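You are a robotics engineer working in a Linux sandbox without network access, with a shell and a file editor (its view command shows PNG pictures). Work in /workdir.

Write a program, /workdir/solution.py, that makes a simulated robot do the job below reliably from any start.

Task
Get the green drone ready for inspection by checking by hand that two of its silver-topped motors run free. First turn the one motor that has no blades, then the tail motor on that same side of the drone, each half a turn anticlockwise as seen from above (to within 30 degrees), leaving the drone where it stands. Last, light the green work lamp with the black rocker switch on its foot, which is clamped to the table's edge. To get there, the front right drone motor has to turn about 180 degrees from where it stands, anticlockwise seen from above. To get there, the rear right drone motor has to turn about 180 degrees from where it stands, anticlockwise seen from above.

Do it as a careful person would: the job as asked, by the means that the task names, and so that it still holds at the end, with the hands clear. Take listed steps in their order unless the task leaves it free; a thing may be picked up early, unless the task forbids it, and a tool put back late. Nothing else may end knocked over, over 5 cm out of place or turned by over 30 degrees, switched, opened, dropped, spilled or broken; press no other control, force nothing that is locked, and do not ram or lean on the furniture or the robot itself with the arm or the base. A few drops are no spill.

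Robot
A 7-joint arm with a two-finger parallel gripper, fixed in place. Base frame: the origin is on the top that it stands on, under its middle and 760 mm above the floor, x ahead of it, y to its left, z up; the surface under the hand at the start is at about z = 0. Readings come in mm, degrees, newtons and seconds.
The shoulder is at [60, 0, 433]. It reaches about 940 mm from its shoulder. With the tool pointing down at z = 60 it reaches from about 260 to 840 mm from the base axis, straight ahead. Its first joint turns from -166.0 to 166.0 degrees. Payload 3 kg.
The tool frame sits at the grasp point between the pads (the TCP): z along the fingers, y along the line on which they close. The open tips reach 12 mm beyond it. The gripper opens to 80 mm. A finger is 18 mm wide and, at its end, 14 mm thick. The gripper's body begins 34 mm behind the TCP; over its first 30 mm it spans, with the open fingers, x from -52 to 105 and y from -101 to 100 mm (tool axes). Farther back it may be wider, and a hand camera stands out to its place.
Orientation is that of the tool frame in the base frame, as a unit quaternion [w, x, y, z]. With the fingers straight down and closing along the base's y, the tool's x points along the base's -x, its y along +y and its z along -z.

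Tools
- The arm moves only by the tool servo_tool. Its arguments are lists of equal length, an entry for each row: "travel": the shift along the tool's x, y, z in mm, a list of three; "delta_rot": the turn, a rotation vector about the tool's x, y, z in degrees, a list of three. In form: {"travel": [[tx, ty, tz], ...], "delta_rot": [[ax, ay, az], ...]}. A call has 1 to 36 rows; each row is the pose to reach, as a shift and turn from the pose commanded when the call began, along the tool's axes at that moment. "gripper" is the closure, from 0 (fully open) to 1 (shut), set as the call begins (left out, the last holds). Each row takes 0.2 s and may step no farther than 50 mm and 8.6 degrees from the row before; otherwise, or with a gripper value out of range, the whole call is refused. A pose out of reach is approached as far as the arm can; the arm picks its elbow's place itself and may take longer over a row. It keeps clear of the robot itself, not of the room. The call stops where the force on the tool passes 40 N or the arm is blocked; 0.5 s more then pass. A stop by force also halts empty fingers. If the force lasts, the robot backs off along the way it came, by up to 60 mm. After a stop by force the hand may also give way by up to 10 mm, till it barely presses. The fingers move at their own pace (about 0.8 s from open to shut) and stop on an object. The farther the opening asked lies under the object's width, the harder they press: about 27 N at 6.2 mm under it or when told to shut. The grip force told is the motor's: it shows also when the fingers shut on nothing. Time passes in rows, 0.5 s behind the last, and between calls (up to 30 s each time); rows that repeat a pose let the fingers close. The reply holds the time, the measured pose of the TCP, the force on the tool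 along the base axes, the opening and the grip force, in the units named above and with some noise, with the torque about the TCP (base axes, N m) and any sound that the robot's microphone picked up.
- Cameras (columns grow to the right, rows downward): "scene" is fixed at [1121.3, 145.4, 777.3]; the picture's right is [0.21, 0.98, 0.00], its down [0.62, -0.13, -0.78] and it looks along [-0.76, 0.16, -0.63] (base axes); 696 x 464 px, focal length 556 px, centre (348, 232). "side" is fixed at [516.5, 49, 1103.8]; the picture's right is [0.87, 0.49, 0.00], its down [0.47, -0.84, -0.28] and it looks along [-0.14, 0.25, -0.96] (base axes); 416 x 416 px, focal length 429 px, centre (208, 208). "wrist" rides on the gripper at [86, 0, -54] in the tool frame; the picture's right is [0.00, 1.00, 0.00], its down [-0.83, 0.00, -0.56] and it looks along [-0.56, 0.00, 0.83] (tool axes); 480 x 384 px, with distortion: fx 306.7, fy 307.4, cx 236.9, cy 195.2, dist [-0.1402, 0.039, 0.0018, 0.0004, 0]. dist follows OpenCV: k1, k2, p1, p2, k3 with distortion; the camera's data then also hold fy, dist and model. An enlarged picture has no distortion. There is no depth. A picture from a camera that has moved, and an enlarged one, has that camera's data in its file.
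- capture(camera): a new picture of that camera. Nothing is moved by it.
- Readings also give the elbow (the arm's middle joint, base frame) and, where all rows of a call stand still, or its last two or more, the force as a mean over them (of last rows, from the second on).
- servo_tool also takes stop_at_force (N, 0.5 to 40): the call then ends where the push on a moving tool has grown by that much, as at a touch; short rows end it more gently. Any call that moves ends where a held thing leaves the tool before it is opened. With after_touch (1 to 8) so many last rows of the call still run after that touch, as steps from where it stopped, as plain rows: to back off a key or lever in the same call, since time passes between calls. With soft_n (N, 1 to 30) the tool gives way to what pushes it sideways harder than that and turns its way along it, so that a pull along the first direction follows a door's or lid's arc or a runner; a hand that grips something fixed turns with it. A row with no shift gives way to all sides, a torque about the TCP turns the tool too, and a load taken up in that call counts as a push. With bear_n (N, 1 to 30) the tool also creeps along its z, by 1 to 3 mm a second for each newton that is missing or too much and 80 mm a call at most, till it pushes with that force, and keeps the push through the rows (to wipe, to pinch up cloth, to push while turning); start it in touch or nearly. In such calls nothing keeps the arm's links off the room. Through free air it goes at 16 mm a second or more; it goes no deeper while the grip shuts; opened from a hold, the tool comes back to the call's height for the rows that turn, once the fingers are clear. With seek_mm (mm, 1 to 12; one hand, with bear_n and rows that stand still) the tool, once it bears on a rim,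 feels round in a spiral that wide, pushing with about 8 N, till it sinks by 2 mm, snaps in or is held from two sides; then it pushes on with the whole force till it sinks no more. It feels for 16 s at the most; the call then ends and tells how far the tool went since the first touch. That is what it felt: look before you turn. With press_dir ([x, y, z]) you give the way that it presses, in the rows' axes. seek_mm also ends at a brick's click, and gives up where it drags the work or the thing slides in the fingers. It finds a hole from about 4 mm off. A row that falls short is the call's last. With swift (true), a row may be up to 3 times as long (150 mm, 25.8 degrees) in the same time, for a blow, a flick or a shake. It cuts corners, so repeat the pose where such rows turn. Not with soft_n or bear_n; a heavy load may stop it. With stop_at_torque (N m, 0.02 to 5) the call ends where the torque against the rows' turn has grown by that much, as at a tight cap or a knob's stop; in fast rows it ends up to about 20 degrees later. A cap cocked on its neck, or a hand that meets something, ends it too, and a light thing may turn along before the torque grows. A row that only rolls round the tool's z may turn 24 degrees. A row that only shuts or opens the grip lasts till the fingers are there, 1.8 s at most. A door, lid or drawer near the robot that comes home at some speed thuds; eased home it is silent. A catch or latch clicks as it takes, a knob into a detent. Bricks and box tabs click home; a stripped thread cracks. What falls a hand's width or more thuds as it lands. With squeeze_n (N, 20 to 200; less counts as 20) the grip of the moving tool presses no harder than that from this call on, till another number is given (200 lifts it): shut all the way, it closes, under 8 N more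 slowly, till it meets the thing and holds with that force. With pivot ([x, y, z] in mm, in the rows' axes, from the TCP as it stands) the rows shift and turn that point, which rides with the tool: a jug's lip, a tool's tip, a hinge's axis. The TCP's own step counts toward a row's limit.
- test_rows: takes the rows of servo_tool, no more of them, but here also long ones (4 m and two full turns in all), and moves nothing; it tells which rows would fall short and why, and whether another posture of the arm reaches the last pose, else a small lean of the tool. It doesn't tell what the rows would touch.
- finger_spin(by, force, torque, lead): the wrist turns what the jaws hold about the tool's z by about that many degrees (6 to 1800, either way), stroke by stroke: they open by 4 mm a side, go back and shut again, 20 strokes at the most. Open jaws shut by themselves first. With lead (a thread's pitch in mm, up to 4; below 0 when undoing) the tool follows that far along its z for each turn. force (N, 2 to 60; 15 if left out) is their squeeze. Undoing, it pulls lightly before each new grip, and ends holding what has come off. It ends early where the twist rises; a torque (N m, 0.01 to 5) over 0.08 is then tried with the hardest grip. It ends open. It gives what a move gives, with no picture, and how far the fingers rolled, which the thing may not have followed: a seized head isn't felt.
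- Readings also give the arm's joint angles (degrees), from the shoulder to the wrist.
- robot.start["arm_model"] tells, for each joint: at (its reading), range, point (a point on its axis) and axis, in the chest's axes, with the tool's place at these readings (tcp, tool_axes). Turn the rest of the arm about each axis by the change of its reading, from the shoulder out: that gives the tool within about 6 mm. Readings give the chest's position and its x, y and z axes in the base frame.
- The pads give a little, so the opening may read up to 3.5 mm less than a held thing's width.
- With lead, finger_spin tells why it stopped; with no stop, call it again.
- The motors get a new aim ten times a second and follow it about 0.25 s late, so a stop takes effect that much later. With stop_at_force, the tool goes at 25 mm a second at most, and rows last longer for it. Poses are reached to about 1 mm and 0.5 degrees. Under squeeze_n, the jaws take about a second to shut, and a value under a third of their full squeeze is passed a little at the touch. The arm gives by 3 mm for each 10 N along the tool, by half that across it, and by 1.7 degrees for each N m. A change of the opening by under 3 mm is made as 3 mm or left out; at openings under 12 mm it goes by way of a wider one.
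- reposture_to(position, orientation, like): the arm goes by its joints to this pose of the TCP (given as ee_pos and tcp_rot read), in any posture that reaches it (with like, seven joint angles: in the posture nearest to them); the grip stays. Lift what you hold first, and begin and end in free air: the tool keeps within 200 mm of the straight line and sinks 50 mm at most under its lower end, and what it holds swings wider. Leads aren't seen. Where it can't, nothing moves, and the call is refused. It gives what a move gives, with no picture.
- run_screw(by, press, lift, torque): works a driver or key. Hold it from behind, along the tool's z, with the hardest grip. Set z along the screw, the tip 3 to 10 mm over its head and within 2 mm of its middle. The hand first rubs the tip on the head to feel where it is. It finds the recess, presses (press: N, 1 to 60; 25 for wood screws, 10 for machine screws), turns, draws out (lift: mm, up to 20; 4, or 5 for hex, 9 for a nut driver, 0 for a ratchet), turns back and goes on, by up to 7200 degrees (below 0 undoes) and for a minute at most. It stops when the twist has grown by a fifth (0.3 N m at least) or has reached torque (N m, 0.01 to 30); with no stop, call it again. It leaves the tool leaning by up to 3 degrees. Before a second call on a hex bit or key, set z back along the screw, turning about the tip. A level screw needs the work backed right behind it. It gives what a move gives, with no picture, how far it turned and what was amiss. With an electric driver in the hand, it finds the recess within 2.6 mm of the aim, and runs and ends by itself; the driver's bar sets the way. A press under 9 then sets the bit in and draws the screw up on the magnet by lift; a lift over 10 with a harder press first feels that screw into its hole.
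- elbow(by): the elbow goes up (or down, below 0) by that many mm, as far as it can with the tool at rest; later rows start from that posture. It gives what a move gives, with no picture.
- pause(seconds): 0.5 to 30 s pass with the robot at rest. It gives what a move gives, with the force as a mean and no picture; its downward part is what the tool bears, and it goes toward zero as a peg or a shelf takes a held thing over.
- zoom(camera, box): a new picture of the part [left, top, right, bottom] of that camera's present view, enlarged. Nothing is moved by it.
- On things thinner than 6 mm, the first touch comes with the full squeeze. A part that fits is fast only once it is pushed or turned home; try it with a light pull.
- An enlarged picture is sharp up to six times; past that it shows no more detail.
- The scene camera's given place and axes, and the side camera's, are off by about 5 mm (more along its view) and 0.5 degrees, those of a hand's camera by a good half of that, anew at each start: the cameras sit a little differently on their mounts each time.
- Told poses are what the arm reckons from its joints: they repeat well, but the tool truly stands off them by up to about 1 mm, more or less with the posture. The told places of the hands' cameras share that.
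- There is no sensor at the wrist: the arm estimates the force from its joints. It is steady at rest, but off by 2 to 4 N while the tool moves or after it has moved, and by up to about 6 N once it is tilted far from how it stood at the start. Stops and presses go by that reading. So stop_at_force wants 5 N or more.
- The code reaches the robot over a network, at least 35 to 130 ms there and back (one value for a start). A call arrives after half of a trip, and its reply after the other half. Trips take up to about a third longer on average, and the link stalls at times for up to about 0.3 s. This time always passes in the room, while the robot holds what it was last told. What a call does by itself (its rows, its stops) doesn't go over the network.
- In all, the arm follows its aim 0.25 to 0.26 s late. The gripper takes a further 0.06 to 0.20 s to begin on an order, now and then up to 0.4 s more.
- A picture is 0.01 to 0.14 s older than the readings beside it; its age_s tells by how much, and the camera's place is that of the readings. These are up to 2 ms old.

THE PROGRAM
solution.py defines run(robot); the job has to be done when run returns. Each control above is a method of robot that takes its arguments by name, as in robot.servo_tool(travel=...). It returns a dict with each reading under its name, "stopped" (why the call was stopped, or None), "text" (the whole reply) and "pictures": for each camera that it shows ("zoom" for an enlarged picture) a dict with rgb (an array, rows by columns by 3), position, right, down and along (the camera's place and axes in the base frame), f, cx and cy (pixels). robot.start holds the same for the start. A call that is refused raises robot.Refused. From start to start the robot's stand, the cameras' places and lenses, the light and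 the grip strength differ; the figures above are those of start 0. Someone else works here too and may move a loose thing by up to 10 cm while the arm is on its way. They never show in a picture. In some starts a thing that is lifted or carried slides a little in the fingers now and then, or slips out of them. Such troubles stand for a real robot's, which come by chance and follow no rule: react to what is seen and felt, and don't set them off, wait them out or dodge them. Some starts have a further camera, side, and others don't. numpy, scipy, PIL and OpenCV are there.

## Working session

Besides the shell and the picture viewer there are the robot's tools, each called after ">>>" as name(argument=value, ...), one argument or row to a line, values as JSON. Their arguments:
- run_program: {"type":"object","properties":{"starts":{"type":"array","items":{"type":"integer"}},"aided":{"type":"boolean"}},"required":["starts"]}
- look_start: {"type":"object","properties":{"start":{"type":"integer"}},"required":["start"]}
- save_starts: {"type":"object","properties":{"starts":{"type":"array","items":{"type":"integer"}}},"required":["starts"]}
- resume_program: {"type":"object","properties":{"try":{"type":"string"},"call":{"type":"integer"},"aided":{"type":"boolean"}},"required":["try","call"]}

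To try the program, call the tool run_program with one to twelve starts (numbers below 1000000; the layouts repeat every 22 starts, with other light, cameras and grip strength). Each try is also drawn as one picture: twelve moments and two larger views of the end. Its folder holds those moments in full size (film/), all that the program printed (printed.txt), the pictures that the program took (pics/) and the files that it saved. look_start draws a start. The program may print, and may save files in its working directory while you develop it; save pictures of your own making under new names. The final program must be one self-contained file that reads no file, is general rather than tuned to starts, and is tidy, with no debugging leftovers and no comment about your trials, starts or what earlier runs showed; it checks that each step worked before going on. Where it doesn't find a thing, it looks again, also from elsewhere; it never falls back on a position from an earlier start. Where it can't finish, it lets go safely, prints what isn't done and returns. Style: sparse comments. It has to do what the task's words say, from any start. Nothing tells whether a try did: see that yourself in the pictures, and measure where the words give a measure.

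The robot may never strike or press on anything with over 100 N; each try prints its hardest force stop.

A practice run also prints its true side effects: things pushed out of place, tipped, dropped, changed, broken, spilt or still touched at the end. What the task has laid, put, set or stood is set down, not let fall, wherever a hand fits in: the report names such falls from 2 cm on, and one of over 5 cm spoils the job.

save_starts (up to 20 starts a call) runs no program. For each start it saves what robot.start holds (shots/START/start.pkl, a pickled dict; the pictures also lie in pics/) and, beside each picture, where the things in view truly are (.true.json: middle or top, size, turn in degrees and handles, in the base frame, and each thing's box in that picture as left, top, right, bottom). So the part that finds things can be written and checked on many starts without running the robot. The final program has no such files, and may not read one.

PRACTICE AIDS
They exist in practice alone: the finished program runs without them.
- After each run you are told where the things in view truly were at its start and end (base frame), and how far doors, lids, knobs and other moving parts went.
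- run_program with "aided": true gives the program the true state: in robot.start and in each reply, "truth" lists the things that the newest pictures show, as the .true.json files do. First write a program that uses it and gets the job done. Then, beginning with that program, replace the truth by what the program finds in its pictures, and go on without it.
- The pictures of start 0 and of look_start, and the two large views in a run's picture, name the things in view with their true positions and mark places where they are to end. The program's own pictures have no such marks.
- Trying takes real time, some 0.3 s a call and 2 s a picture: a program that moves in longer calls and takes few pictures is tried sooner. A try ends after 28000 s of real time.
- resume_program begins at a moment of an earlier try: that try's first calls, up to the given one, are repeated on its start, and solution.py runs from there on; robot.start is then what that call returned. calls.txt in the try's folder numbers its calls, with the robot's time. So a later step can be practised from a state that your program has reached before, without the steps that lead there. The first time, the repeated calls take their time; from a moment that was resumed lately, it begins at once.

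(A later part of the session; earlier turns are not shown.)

View /workdir/v/a.png

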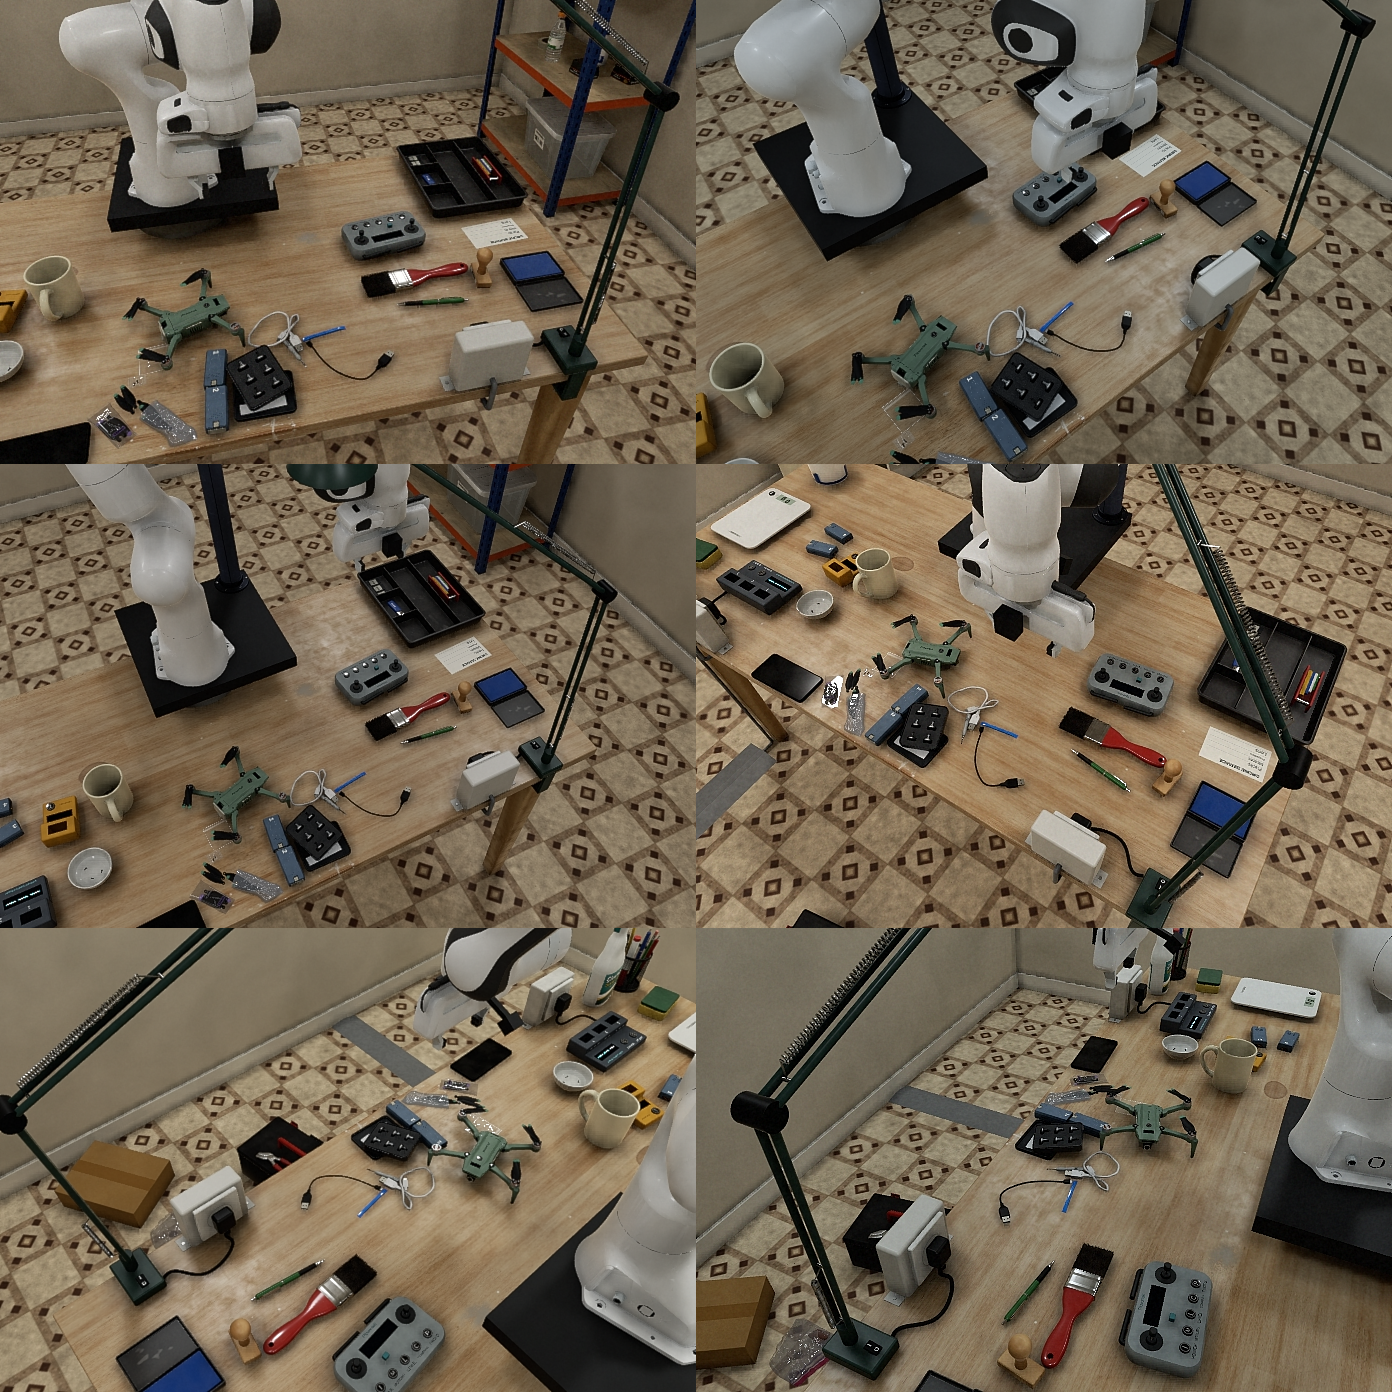

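View /workdir/v/w.png

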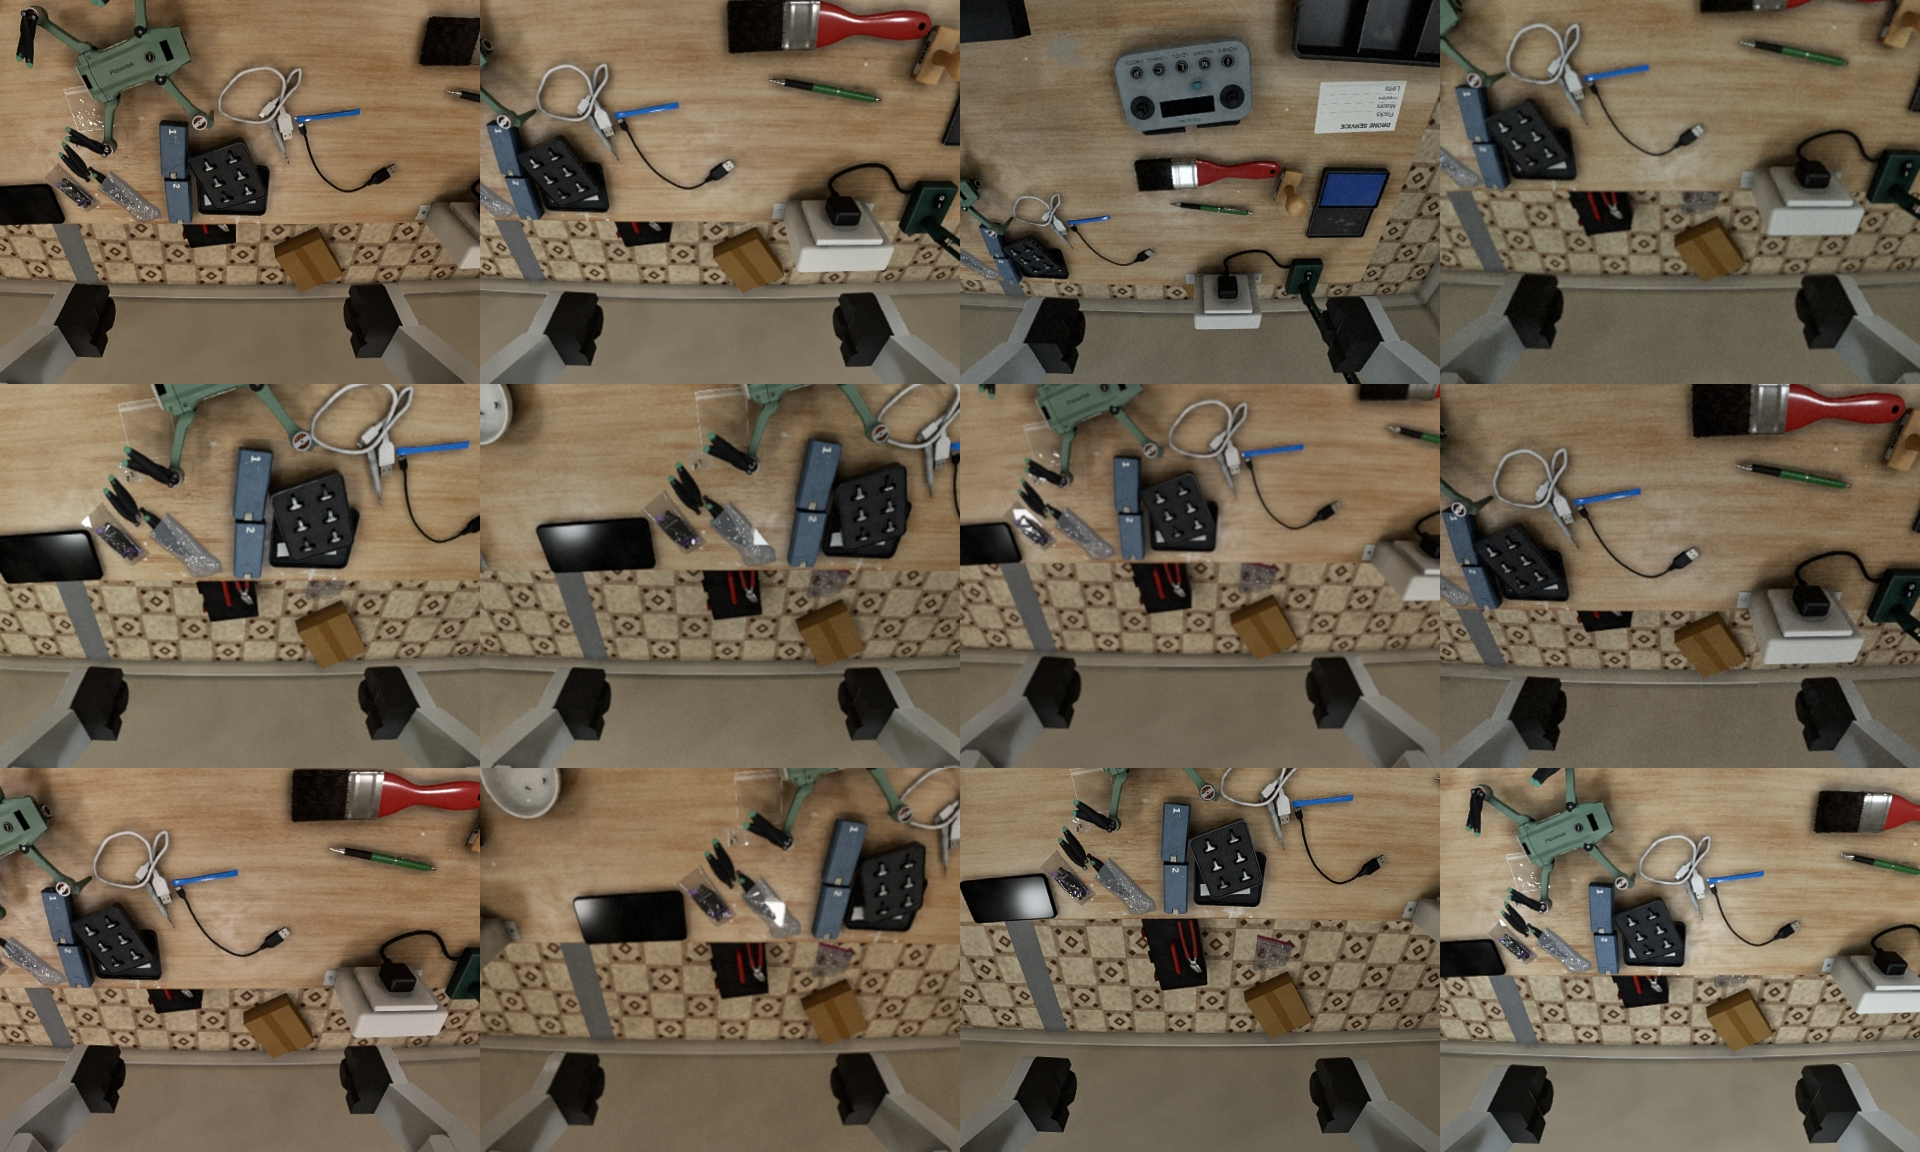

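View /workdir/v/s.png

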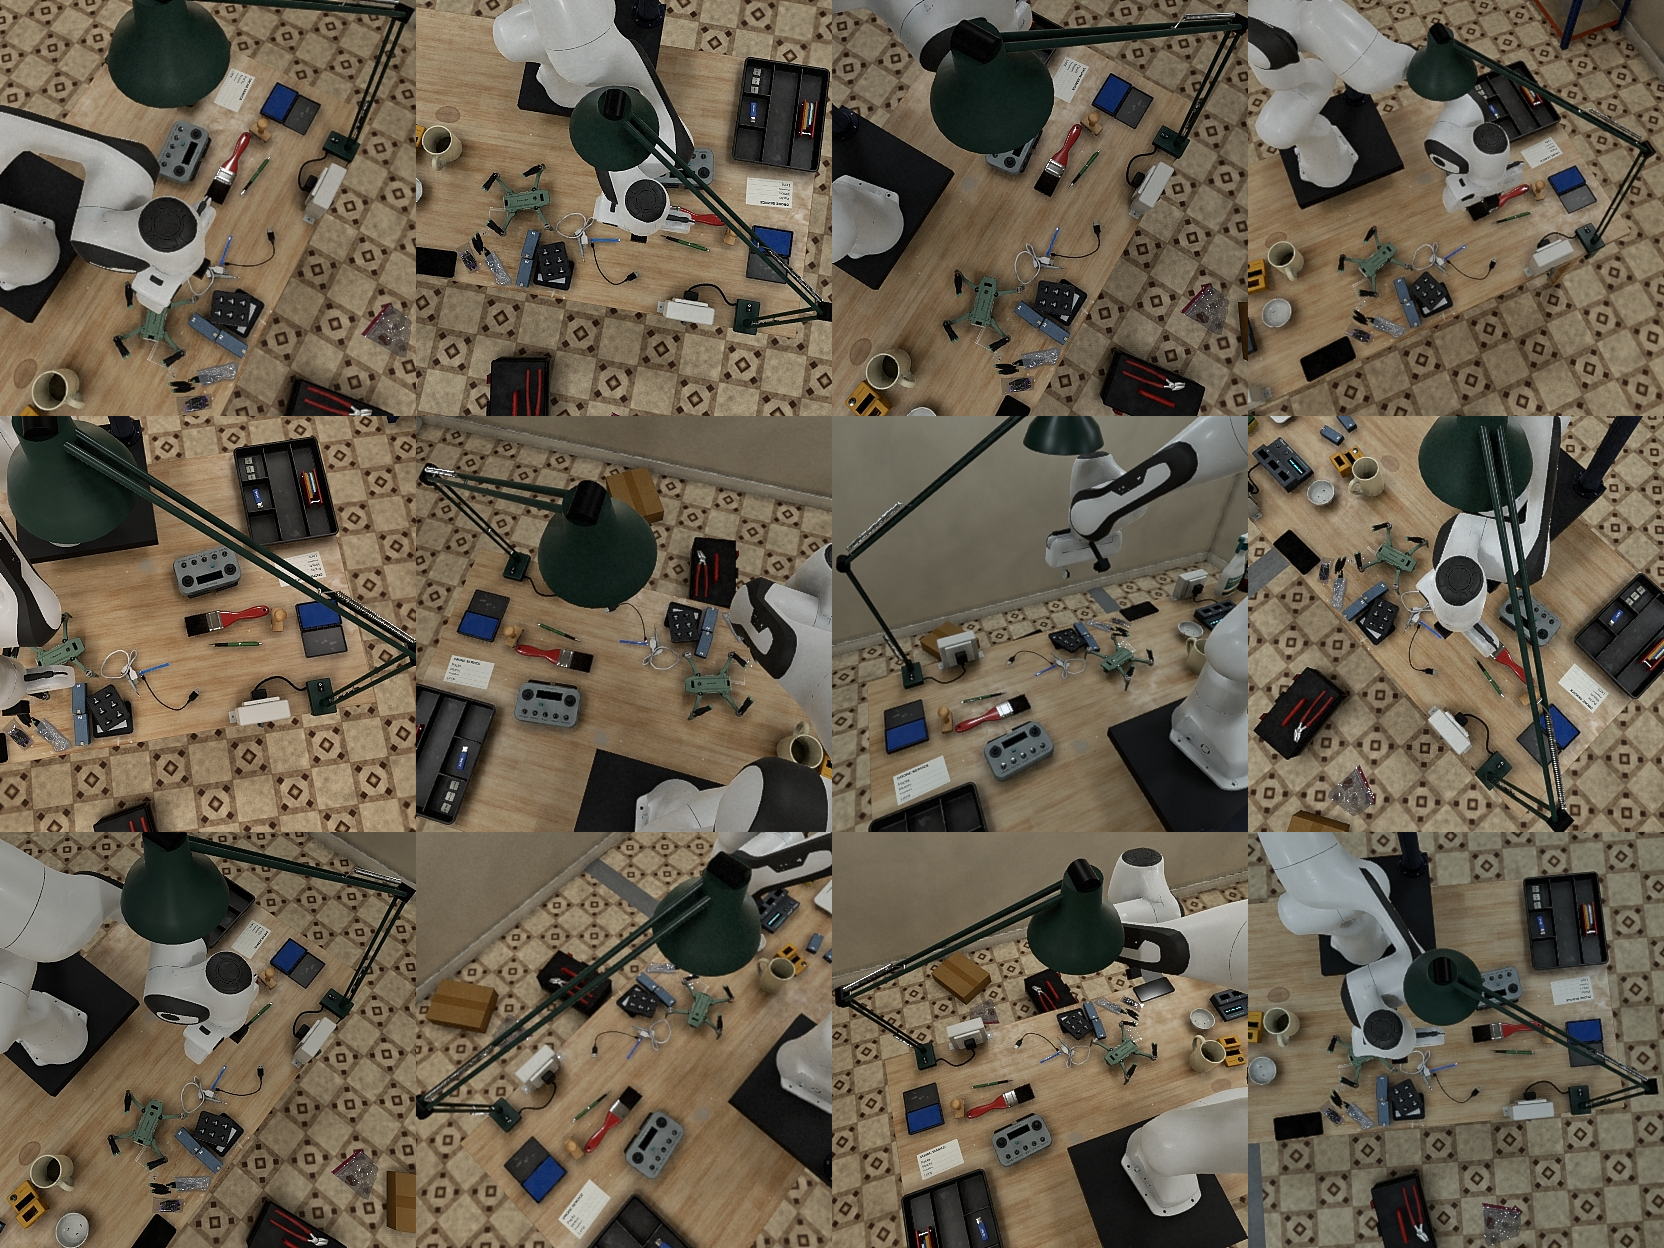

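```bash
cd /workdir; cat > lib0.py <<'E'
import numpy as np, cv2, pickle, json
from scipy.spatial.transform import Rotation as Rot

def qmat(q):
    return Rot.from_quat([q[1], q[2], q[3], q[0]]).as_matrix()

def down(yaw, lean=0.0):
    """fingers down; yaw = heading in which the wrist camera looks; lean>0 swings the tips along heading"""
    R0 = np.array([[-1., 0, 0], [0, 1, 0], [0, 0, -1]])
    return Rot.from_euler('z', yaw, degrees=True).as_matrix() @ Rot.from_euler('y', -lean, degrees=True).as_matrix() @ R0

class Arm:
    def __init__(s, robot):
        s.r = robot; s.last = robot.start
        s.p = np.array(s.last['ee_pos']); s.R = qmat(s.last['tcp_rot'])
    def meas(s):
        return np.array(s.last['ee_pos']), qmat(s.last['tcp_rot'])
    def rows(s, poses):
        tr = [(s.R.T @ (p - s.p)).tolist() for p, R in poses]
        dr = [Rot.from_matrix(s.R.T @ R).as_rotvec(degrees=True).tolist() for p, R in poses]
        return tr, dr
    def line(s, p, R, step=40, ang=8):
        p = np.array(p, float)
        rv = Rot.from_matrix(s.R.T @ R).as_rotvec(degrees=True)
        n = max(1, int(np.ceil(max(np.linalg.norm(p - s.p) / step, np.linalg.norm(rv) / ang))))
        return [(s.p + (p - s.p) * k / n, s.R @ Rot.from_rotvec(rv * k / n, degrees=True).as_matrix()) for k in range(1, n + 1)]
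    def run(s, poses, **kw):
        for i in range(0, len(poses), 36):
            part = poses[i:i + 36]
            tr, dr = s.rows(part)
            s.last = s.r.servo_tool(travel=tr, delta_rot=dr, **kw)
            if s.last['stopped']:
                print('STOP', s.last['text'])
                s.p, s.R = s.meas()
                return s.last
            s.p, s.R = part[-1]
        return s.last
    def go(s, p, R=None, step=40, ang=8, hold=0, **kw):
        R = s.R if R is None else R
        poses = s.line(p, R, step, ang)
        return s.run(poses + poses[-1:] * hold, **kw)

def project(c, P):
    d = np.atleast_2d(P) - c['position']
    z = d @ c['along']; x = d @ c['right'] / z; y = d @ c['down'] / z
    if c.get('dist') is not None:
        k1, k2, p1, p2, k3 = c['dist']; r2 = x * x + y * y
        g = 1 + k1 * r2 + k2 * r2 ** 2 + k3 * r2 ** 3
        x, y = x * g + 2 * p1 * x * y + p2 * (r2 + 2 * x * x), y * g + p1 * (r2 + 2 * y * y) + 2 * p2 * x * y
    return np.stack([c['cx'] + c['f'] * x, c['cy'] + c.get('fy', c['f']) * y], -1)
E
cat > ex1.py <<'E'
def run(robot):
    a = Arm(robot)
    T = {t['name']: t for t in robot.start['truth']}
    fr = np.array(T['front right drone motor']['centre']); rr = np.array(T['rear right drone motor']['centre'])
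    sw = np.array(T['work lamp switch']['centre'])
    log = []
    def zoom(P, half, cam='wrist'):
        c = a.last['pictures'][cam]
        u, v = project(c, P)[0]
        z = robot.zoom(camera=cam, box=[int(u - half), int(v - half), int(u + half), int(v + half)])
        print(z['text']); print({k: (v if k != 'rgb' else v.shape) for k, v in z['pictures']['zoom'].items()})
        log.append(z)
    mid = np.array([384, fr[1] - 69, 0])
    a.go(mid + [60, 0, 220], down(0)); print(a.last['text'], list(a.last['pictures'])); log.append(a.last)
    for m in (fr, rr):
        for yaw in (0, 70):
            a.go(m + [0, 0, 60], down(yaw), hold=1); print(a.last['text']); log.append(a.last)
            zoom(m, 50)
        a.go(m + [0, 0, 100], down(0))
    a.go([420, fr[1], 250], down(0))
    a.go(sw + [-100, -60, 200], down(0)); print(a.last['text']); log.append(a.last)
    zoom(sw, 40)
    pickle.dump(log, open('log.pkl', 'wb'))
E
cat lib0.py ex1.py > solution.py
```

```text
(no output)
```

>>> run_program(
  starts=[0],
  aided=true,
)

```text
start 0: the program crashed; ended at 3 s after 2 calls; force stops 0; side effects: none; picture: runs/003_start0/film.png
truly, at the start (base frame, mm): front right drone motor middle [445.0, 98.0, 48.0], turned to 0.0 degrees (shut 0.0, open 360.0); rear right drone motor middle [482.0, -20.0, 34.0], turned to 0.0 degrees (shut 0.0, open 360.0); work lamp switch middle [570.0, 660.0, 28.0], turned to -0.0 degrees (shut 0.0, open 20.0); front right drone arm middle [437.0, 93.0, 35.0], turned to 90.0 degrees (shut 0.0, open 90.0); drone power button middle [377.0, 51.0, 44.0], slid to -0.0 (shut 0.0, open 2.0); plain right-hand front propeller middle [307.0, 34.0, 54.0], turned to -0.0 degrees (shut 0.0, open 360.0);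 plain right-hand front propeller middle [303.0, 34.0, 56.0], turned to -0.0 degrees (shut 0.0, open 360.0); front left drone motor middle [293.0, 50.0, 48.0], turned to -0.0 degrees (shut 0.0, open 360.0); lens filter middle [498.0, 132.0, 23.0], turned 21.0 degrees; green drone middle [384.0, 29.0, 22.0], turned 108.0 degrees; white usb lead middle [426.0, 171.0, 7.0]; front left drone arm middle [304.0, 50.0, 35.0], turned to 90.0 degrees (shut 0.0, open 90.0); lens filter middle [510.0, 102.0, 22.0], turned 21.0 degrees; small white plug middle [444.0, 178.0, 3.0], turned -41.0 degrees; lens filter middle [524.0, 142.0, 20.0], turned 21.0 degrees; white usb plug middle [463.0, 199.0, 4.0], turned 15.0 degrees
truly, at the end (base frame, mm): front right drone motor middle [445.0, 98.0, 48.0], turned to 0.0 degrees (shut 0.0, open 360.0); rear right drone motor middle [482.0, -20.0, 34.0], turned to 0.0 degrees (shut 0.0, open 360.0); work lamp switch middle [570.0, 660.0, 28.0], turned to -0.0 degrees (shut 0.0, open 20.0); front right drone arm middle [437.0, 93.0, 35.0], turned to 90.0 degrees (shut 0.0, open 90.0); drone power button middle [377.0, 51.0, 44.0], slid to -0.0 (shut 0.0, open 2.0); lens filter middle [498.0, 132.0, 23.0], turned 21.0 degrees; lens filter middle [510.0, 102.0, 22.0], turned 21.0 degrees; drone battery middle [498.0, 58.0, 10.0], turned -6.0 degrees; green drone middle [384.0, 29.0, 22.0], turned 108.0 degrees; white usb lead middle [426.0, 171.0, 7.0]; lens filter middle [524.0, 142.0, 20.0], turned 21.0 degrees; small white plug middle [444.0, 178.0, 3.0], turned -41.0 degrees; battery catch middle [530.0, 54.0, 18.0], slid to -0.0 (shut 0.0, open 2.0); filter case middle [534.0, 128.0, 16.0], turned 21.0 degrees; lens filter middle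 [536.0, 112.0, 18.0], turned 22.0 degrees; rear right drone arm middle [459.0, -14.0, 26.0], turned to 52.0 degrees (shut 0.0, open 52.0)
truly, parts that move: front right drone motor turns from 0 (shut) to 360 (open) degrees: 0 at the start, 0 to 0 on the way, 0 at the end; rear right drone motor turns from 0 (shut) to 360 (open) degrees: 0 at the start, 0 to 0 on the way, 0 at the end; work lamp switch turns from 0 (shut) to 20 (open) degrees: -0 at the start, -0 to -0 on the way, -0 at the end; front right drone arm turns from 0 (shut) to 90 (open) degrees: 90 at the start, 90 to 90 on the way, 90 at the end; drone power button slides from 0 (shut) to 2 (open) mm: -0 at the start, -0 to -0 on the way, -0 at the end; plain right-hand front propeller turns from 0 (shut) to 360 (open) degrees: -0 at the start, -0 to -0 on the way, -0 at the end; plain right-hand front propeller turns from 0 (shut) to 360 (open) degrees: -0 at the start, -0 to -0 on the way, -0 at the end; front left drone motor turns from 0 (shut) to 360 (open) degrees: -0 at the start, -0 to -0 on the way, -0 at the end
time_s: 1.4
ee_pos: [444.3, 28.9, 219.7]
tcp_rot: [-0.001, 0.0, 1.0, 0.001]
wrist_force: [0.4, -0.3, 0.7]
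ft_torque: [-0.06, -0.08, -0.13]
opening: 80.0
grip_force: 0.0
joint angles: [11.3, -1.3, -7.1, 158.9, -0.1, 22.5, 4.3]
elbow: [135.0, 4.9, 751.1]
joints allow a turn about the tool's z of: [110.0, -210.0]
chest position: [-0.1, 0.1, 433.2]
chest axes: [[1.0, 0.0, 0.0], [0.0, 1.0, 0.0], [0.0, 0.0, 1.0]] []
time_s: 2.9
ee_pos: [444.6, 98.1, 107.9]
tcp_rot: [0.0, 0.0, 1.0, 0.0]
wrist_force: [0.1, -0.4, 0.1]
ft_torque: [0.2, -0.02, -0.07]
opening: 80.0
grip_force: 0.1
joint angles: [16.5, 22.9, -1.0, 152.9, 5.1, 4.2, 10.5]
elbow: [251.0, 55.0, 692.1]
joints allow a turn about the tool's z of: [150.0, -270.0]
chest position: [-0.1, 0.1, 433.2]
chest axes: [[1.0, 0.0, 0.0], [0.0, 1.0, 0.0], [0.0, 0.0, 1.0]]
Traceback (most recent call last):
  File "solution.py", line 68, in run
    zoom(m, 50)
    ~~~~^^^^^^^
  File "solution.py", line 58, in zoom
    c = a.last['pictures'][cam]
        ~~~~~~~~~~~~~~~~~~^^^^^
KeyError: 'wrist'
```

```bash
cd /workdir; cat > ex1.py <<'E'
def run(robot):
    a = Arm(robot)
    T = {t['name']: t for t in robot.start['truth']}
    fr = np.array(T['front right drone motor']['centre']); rr = np.array(T['rear right drone motor']['centre'])
    sw = np.array(T['work lamp switch']['centre'])
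    log = []
    def cap(cam='wrist'):
        z = robot.capture(camera=cam); log.append(z); return z['pictures'][cam]
    def zoom(P, half, cam='wrist'):
        c = cap(cam)
        u, v = project(c, P)[0]
        z = robot.zoom(camera=cam, box=[int(u - half), int(v - half), int(u + half), int(v + half)])
        print(z['text']); print({k: (v if k != 'rgb' else v.shape) for k, v in z['pictures']['zoom'].items()})
        log.append(z)
    mid = np.array([384, fr[1] - 69, 0])
    a.go(mid + [0, 0, 220], down(0)); cap()
    for m in (fr, rr):
        for yaw in (0, 70):
            a.go(m + [0, 0, 60], down(yaw), hold=1); print(a.last['text'])
            zoom(m, 50)
        a.go(m + [0, 0, 100], down(0))
    a.go([420, fr[1], 250], down(0))
    a.go(sw + [-120, -60, 200], down(0)); print(a.last['text'])
    zoom(sw, 40)
    cap('scene'); cap('side')
    pickle.dump(log, open('log.pkl', 'wb'))
E
cat lib0.py ex1.py > solution.py
```

```text
(no output)
```

>>> run_program(
  starts=[0],
  aided=true,
)

```text
start 0: the program crashed; ended at 20 s after 20 calls; force stops 0; side effects: none; picture: runs/004_start0/film.png
truly, at the start (base frame, mm): front right drone motor middle [445.0, 98.0, 48.0], turned to 0.0 degrees (shut 0.0, open 360.0); rear right drone motor middle [482.0, -20.0, 34.0], turned to 0.0 degrees (shut 0.0, open 360.0); work lamp switch middle [570.0, 660.0, 28.0], turned to -0.0 degrees (shut 0.0, open 20.0); front right drone arm middle [437.0, 93.0, 35.0], turned to 90.0 degrees (shut 0.0, open 90.0); drone power button middle [377.0, 51.0, 44.0], slid to -0.0 (shut 0.0, open 2.0); plain right-hand front propeller middle [307.0, 34.0, 54.0], turned to -0.0 degrees (shut 0.0, open 360.0); plain right-hand front propeller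 middle [303.0, 34.0, 56.0], turned to -0.0 degrees (shut 0.0, open 360.0); front left drone motor middle [293.0, 50.0, 48.0], turned to -0.0 degrees (shut 0.0, open 360.0); lens filter middle [498.0, 132.0, 23.0], turned 21.0 degrees; green drone middle [384.0, 29.0, 22.0], turned 108.0 degrees; white usb lead middle [426.0, 171.0, 7.0]; front left drone arm middle [304.0, 50.0, 35.0], turned to 90.0 degrees (shut 0.0, open 90.0); lens filter middle [510.0, 102.0, 22.0], turned 21.0 degrees; small white plug middle [444.0, 178.0, 3.0], turned -41.0 degrees; lens filter middle [524.0, 142.0, 20.0], turned 21.0 degrees; white usb plug middle [463.0, 199.0, 4.0], turned 15.0 degrees
truly, at the end (base frame, mm): front right drone motor middle [445.0, 98.0, 48.0], turned to 0.0 degrees (shut 0.0, open 360.0); rear right drone motor middle [482.0, -20.0, 34.0], turned to 0.0 degrees (shut 0.0, open 360.0); work lamp switch middle [570.0, 660.0, 28.0], turned to -0.0 degrees (shut 0.0, open 20.0); black usb plug middle [539.0, 342.0, 4.0], turned 130.0 degrees; pen middle [425.0, 470.0, 5.0], turned -98.0 degrees; dusting brush middle [355.0, 460.0, 8.0], turned -87.0 degrees; green work lamp plug middle [573.0, 500.0, 58.0], turned -90.0 degrees; blue pry stick middle [454.0, 253.0, 3.0], turned 99.0 degrees; yaw stick middle [245.0, 375.0, 50.0], turned to -0.0 degrees (shut 0.0, open 25.0); black usb lead middle [536.0, 267.0, 2.0]; small black plug middle [472.0, 222.0, 3.0], turned -155.0 degrees; white usb plug middle [463.0, 199.0, 4.0], turned 15.0 degrees; small screwdriver middle [490.0, 195.0, 4.0], turned 24.0 degrees; small white plug middle [444.0, 178.0, 3.0], turned -41.0 degrees; white usb lead middle [426.0, 171.0, 7.0]; throttle stick middle [231.0, 490.0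, 50.0], turned to -0.0 degrees (shut 0.0, open 25.0)
truly, parts that move: front right drone motor turns from 0 (shut) to 360 (open) degrees: 0 at the start, 0 to 0 on the way, 0 at the end; rear right drone motor turns from 0 (shut) to 360 (open) degrees: 0 at the start, 0 to 0 on the way, 0 at the end; work lamp switch turns from 0 (shut) to 20 (open) degrees: -0 at the start, -0 to -0 on the way, -0 at the end; front right drone arm turns from 0 (shut) to 90 (open) degrees: 90 at the start, 90 to 90 on the way, 90 at the end; drone power button slides from 0 (shut) to 2 (open) mm: -0 at the start, -0 to -0 on the way, -0 at the end; plain right-hand front propeller turns from 0 (shut) to 360 (open) degrees: -0 at the start, -0 to -0 on the way, -0 at the end; plain right-hand front propeller turns from 0 (shut) to 360 (open) degrees: -0 at the start, -0 to -0 on the way, -0 at the end; front left drone motor turns from 0 (shut) to 360 (open) degrees: -0 at the start, -0 to -0 on the way, -0 at the end
, 146.3, -28.6, 6.7, -50.8]
elbow: [276.2, -48.0, 673.9]
joints allow a turn about the tool's z of: [240.0, -190.0]
chest position: [-0.1, 0.1, 433.2]
chest axes: [[1.0, 0.0, 0.0], [0.0, 1.0, 0.0], [0.0, 0.0, 1.0]]
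3.82 times; it has an f, cx and cy of its own
{'position': array([ 451.3, -100.8,  148.3]), 'right': array([-9.396e-01,  3.424e-01,  1.000e-04]), 'down': array([0.2835, 0.7779, 0.5608]), 'along': array([ 0.192,  0.527, -0.828]), 'f': 1171.1, 'cx': 251.1, 'cy': 130.9, 'age_s': 0.037, 'rgb': (384, 480, 3)}
STOP time_s: 20.2
ee_pos: [434.7, 365.3, 230.1]
tcp_rot: [-0.003, 0.003, 1.0, -0.007]
wrist_force: [0.3, -0.1, 0.6]
ft_torque: [0.16, -0.1, -0.11]
opening: 80.0
grip_force: 0.1
joint angles: [24.2, 15.9, 19.5, 132.2, -10.1, 33.9, 51.9]
elbow: [195.9, 91.0, 716.0]
joints allow a turn about the tool's z of: [70.0, -290.0]
the forearm leant on something, up to 133 N
chest position: [-0.1, 0.1, 433.2]
chest axes: [[1.0, 0.0, 0.0], [0.0, 1.0, 0.0], [0.0, 0.0, 1.0]]
hardest press of base, trunk or arm so far: 133 N
stops so far: 1
stopped in row 9: the arm was blocked (forearm on something outside); the commanded pose is now the measured one
time_s: 20.2
ee_pos: [434.7, 365.3, 230.1]
tcp_rot: [-0.003, 0.003, 1.0, -0.007]
wrist_force: [0.3, -0.1, 0.6]
ft_torque: [0.16, -0.1, -0.11]
opening: 80.0
grip_force: 0.1
joint angles: [24.2, 15.9, 19.5, 132.2, -10.1, 33.9, 51.9]
elbow: [195.9, 91.0, 716.0]
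joints allow a turn about the tool's z of: [70.0, -290.0]
the forearm leant on something, up to 133 N
chest position: [-0.1, 0.1, 433.2]
chest axes: [[1.0, 0.0, 0.0], [0.0, 1.0, 0.0], [0.0, 0.0, 1.0]]
hardest press of base, trunk or arm so far: 133 N
stops so far: 1
stopped in row 9: the arm was blocked (forearm on something outside); the commanded pose is now the measured one
Traceback (most recent call last):
  File "solution.py", line 74, in run
    zoom(sw, 40)
    ~~~~^^^^^^^^
  File "solution.py", line 62, in zoom
    z = robot.zoom(camera=cam, box=[int(u - half), int(v - half), int(u + half), int(v + half)])
Refused: 527 is not a number from 0 to 480
```

View /workdir/runs/004_start0/film.png

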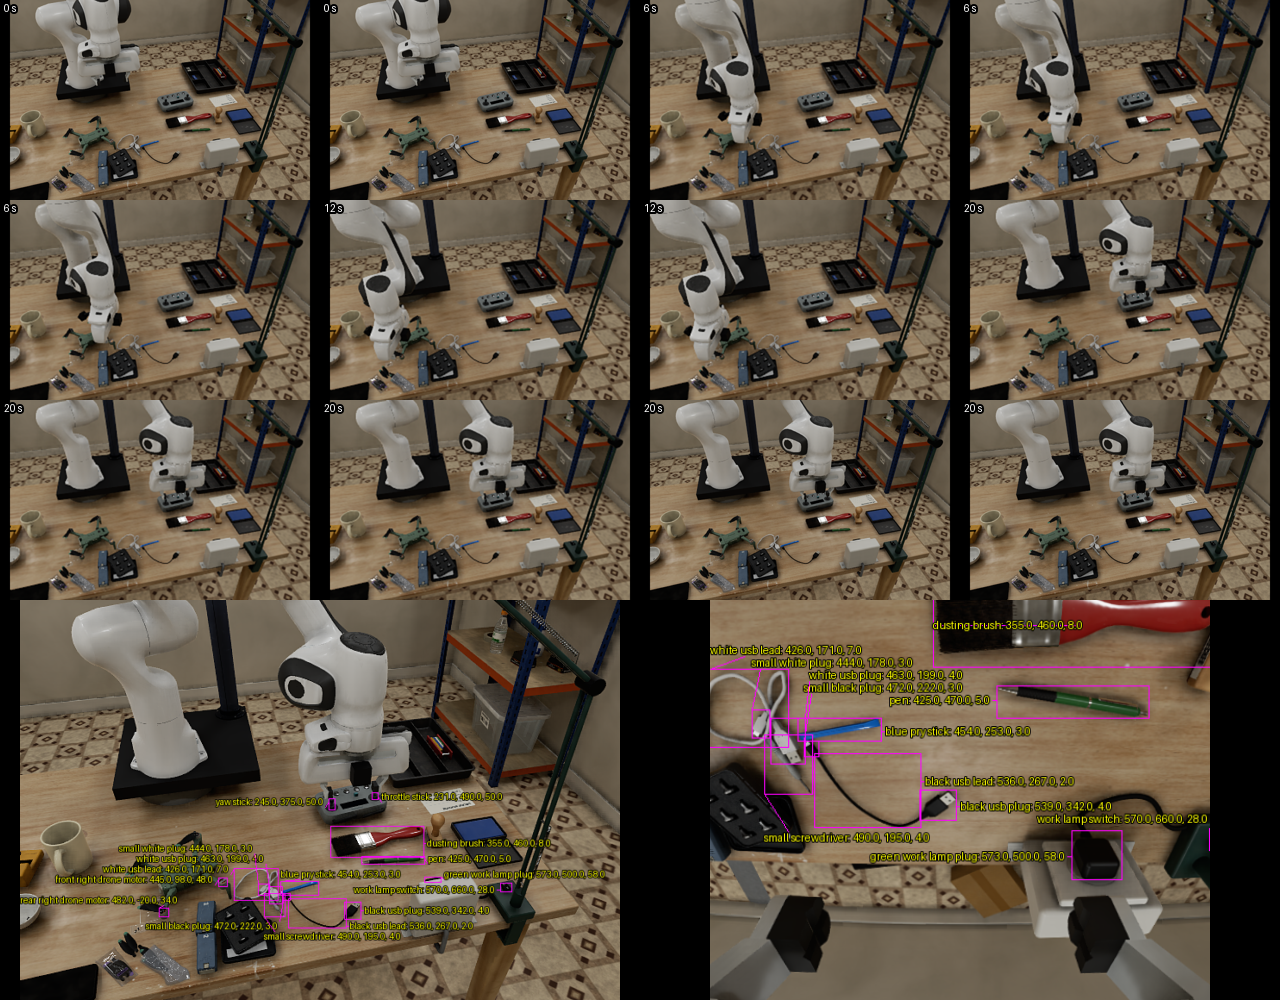

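```bash
cd /workdir; ls runs/004_start0 runs/004_start0/*; cat runs/004_start0/calls.txt | cut -c1-200; cat > mont.py <<'E'
import sys,numpy as np
from PIL import Image
out,cols=sys.argv[1],int(sys.argv[2]); fs=sys.argv[3:]
ims=[Image.open(f).convert('RGB') for f in fs]
w=max(i.width for i in ims);h=max(i.height for i in ims)
rows=(len(ims)+cols-1)//cols
M=Image.new('RGB',(w*cols,h*rows))
for k,i in enumerate(ims): M.paste(i,((k%cols)*w,(k//cols)*h))
M.save(out)
E
python3 mont.py v/m.png 3 runs/004_start0/pics/*{wrist,zoom}*.png
```

```text
runs/004_start0/calls.txt
runs/004_start0/film.png
runs/004_start0/printed.txt
runs/004_start0/solution.py

runs/004_start0:
calls.txt
film
film.png
pics
printed.txt
solution.py

runs/004_start0/film:
00_0s.png
01_0s.png
02_6s.png
03_6s.png
04_6s.png
05_12s.png
06_12s.png
07_20s.png
08_20s.png
09_20s.png
10_20s.png
11_20s.png

runs/004_start0/pics:
000_scene.json
000_scene.png
000_side.json
000_side.png
000_wrist.json
000_wrist.png
002_wrist.json
002_wrist.png
004_wrist.json
004_wrist.png
005_zoom.json
005_zoom.png
008_wrist.json
008_wrist.png
009_zoom.json
009_zoom.png
012_wrist.json
012_wrist.png
013_zoom.json
013_zoom.png
016_wrist.json
016_wrist.png
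017_zoom.json
017_zoom.png
022_wrist.json
022_wrist.png
1 1.4 s servo_tool
2 1.4 s capture
3 3.0 s servo_tool
4 3.0 s capture
5 3.1 s zoom
6 5.7 s servo_tool
7 5.7 s capture
8 5.8 s zoom
9 8.2 s servo_tool
10 9.7 s servo_tool
11 9.8 s capture
12 9.9 s zoom
13 12.4 s servo_tool
14 12.5 s capture
15 12.6 s zoom
16 14.9 s servo_tool
17 16.5 s servo_tool
18 20.2 s servo_tool
19 20.2 s capture
```

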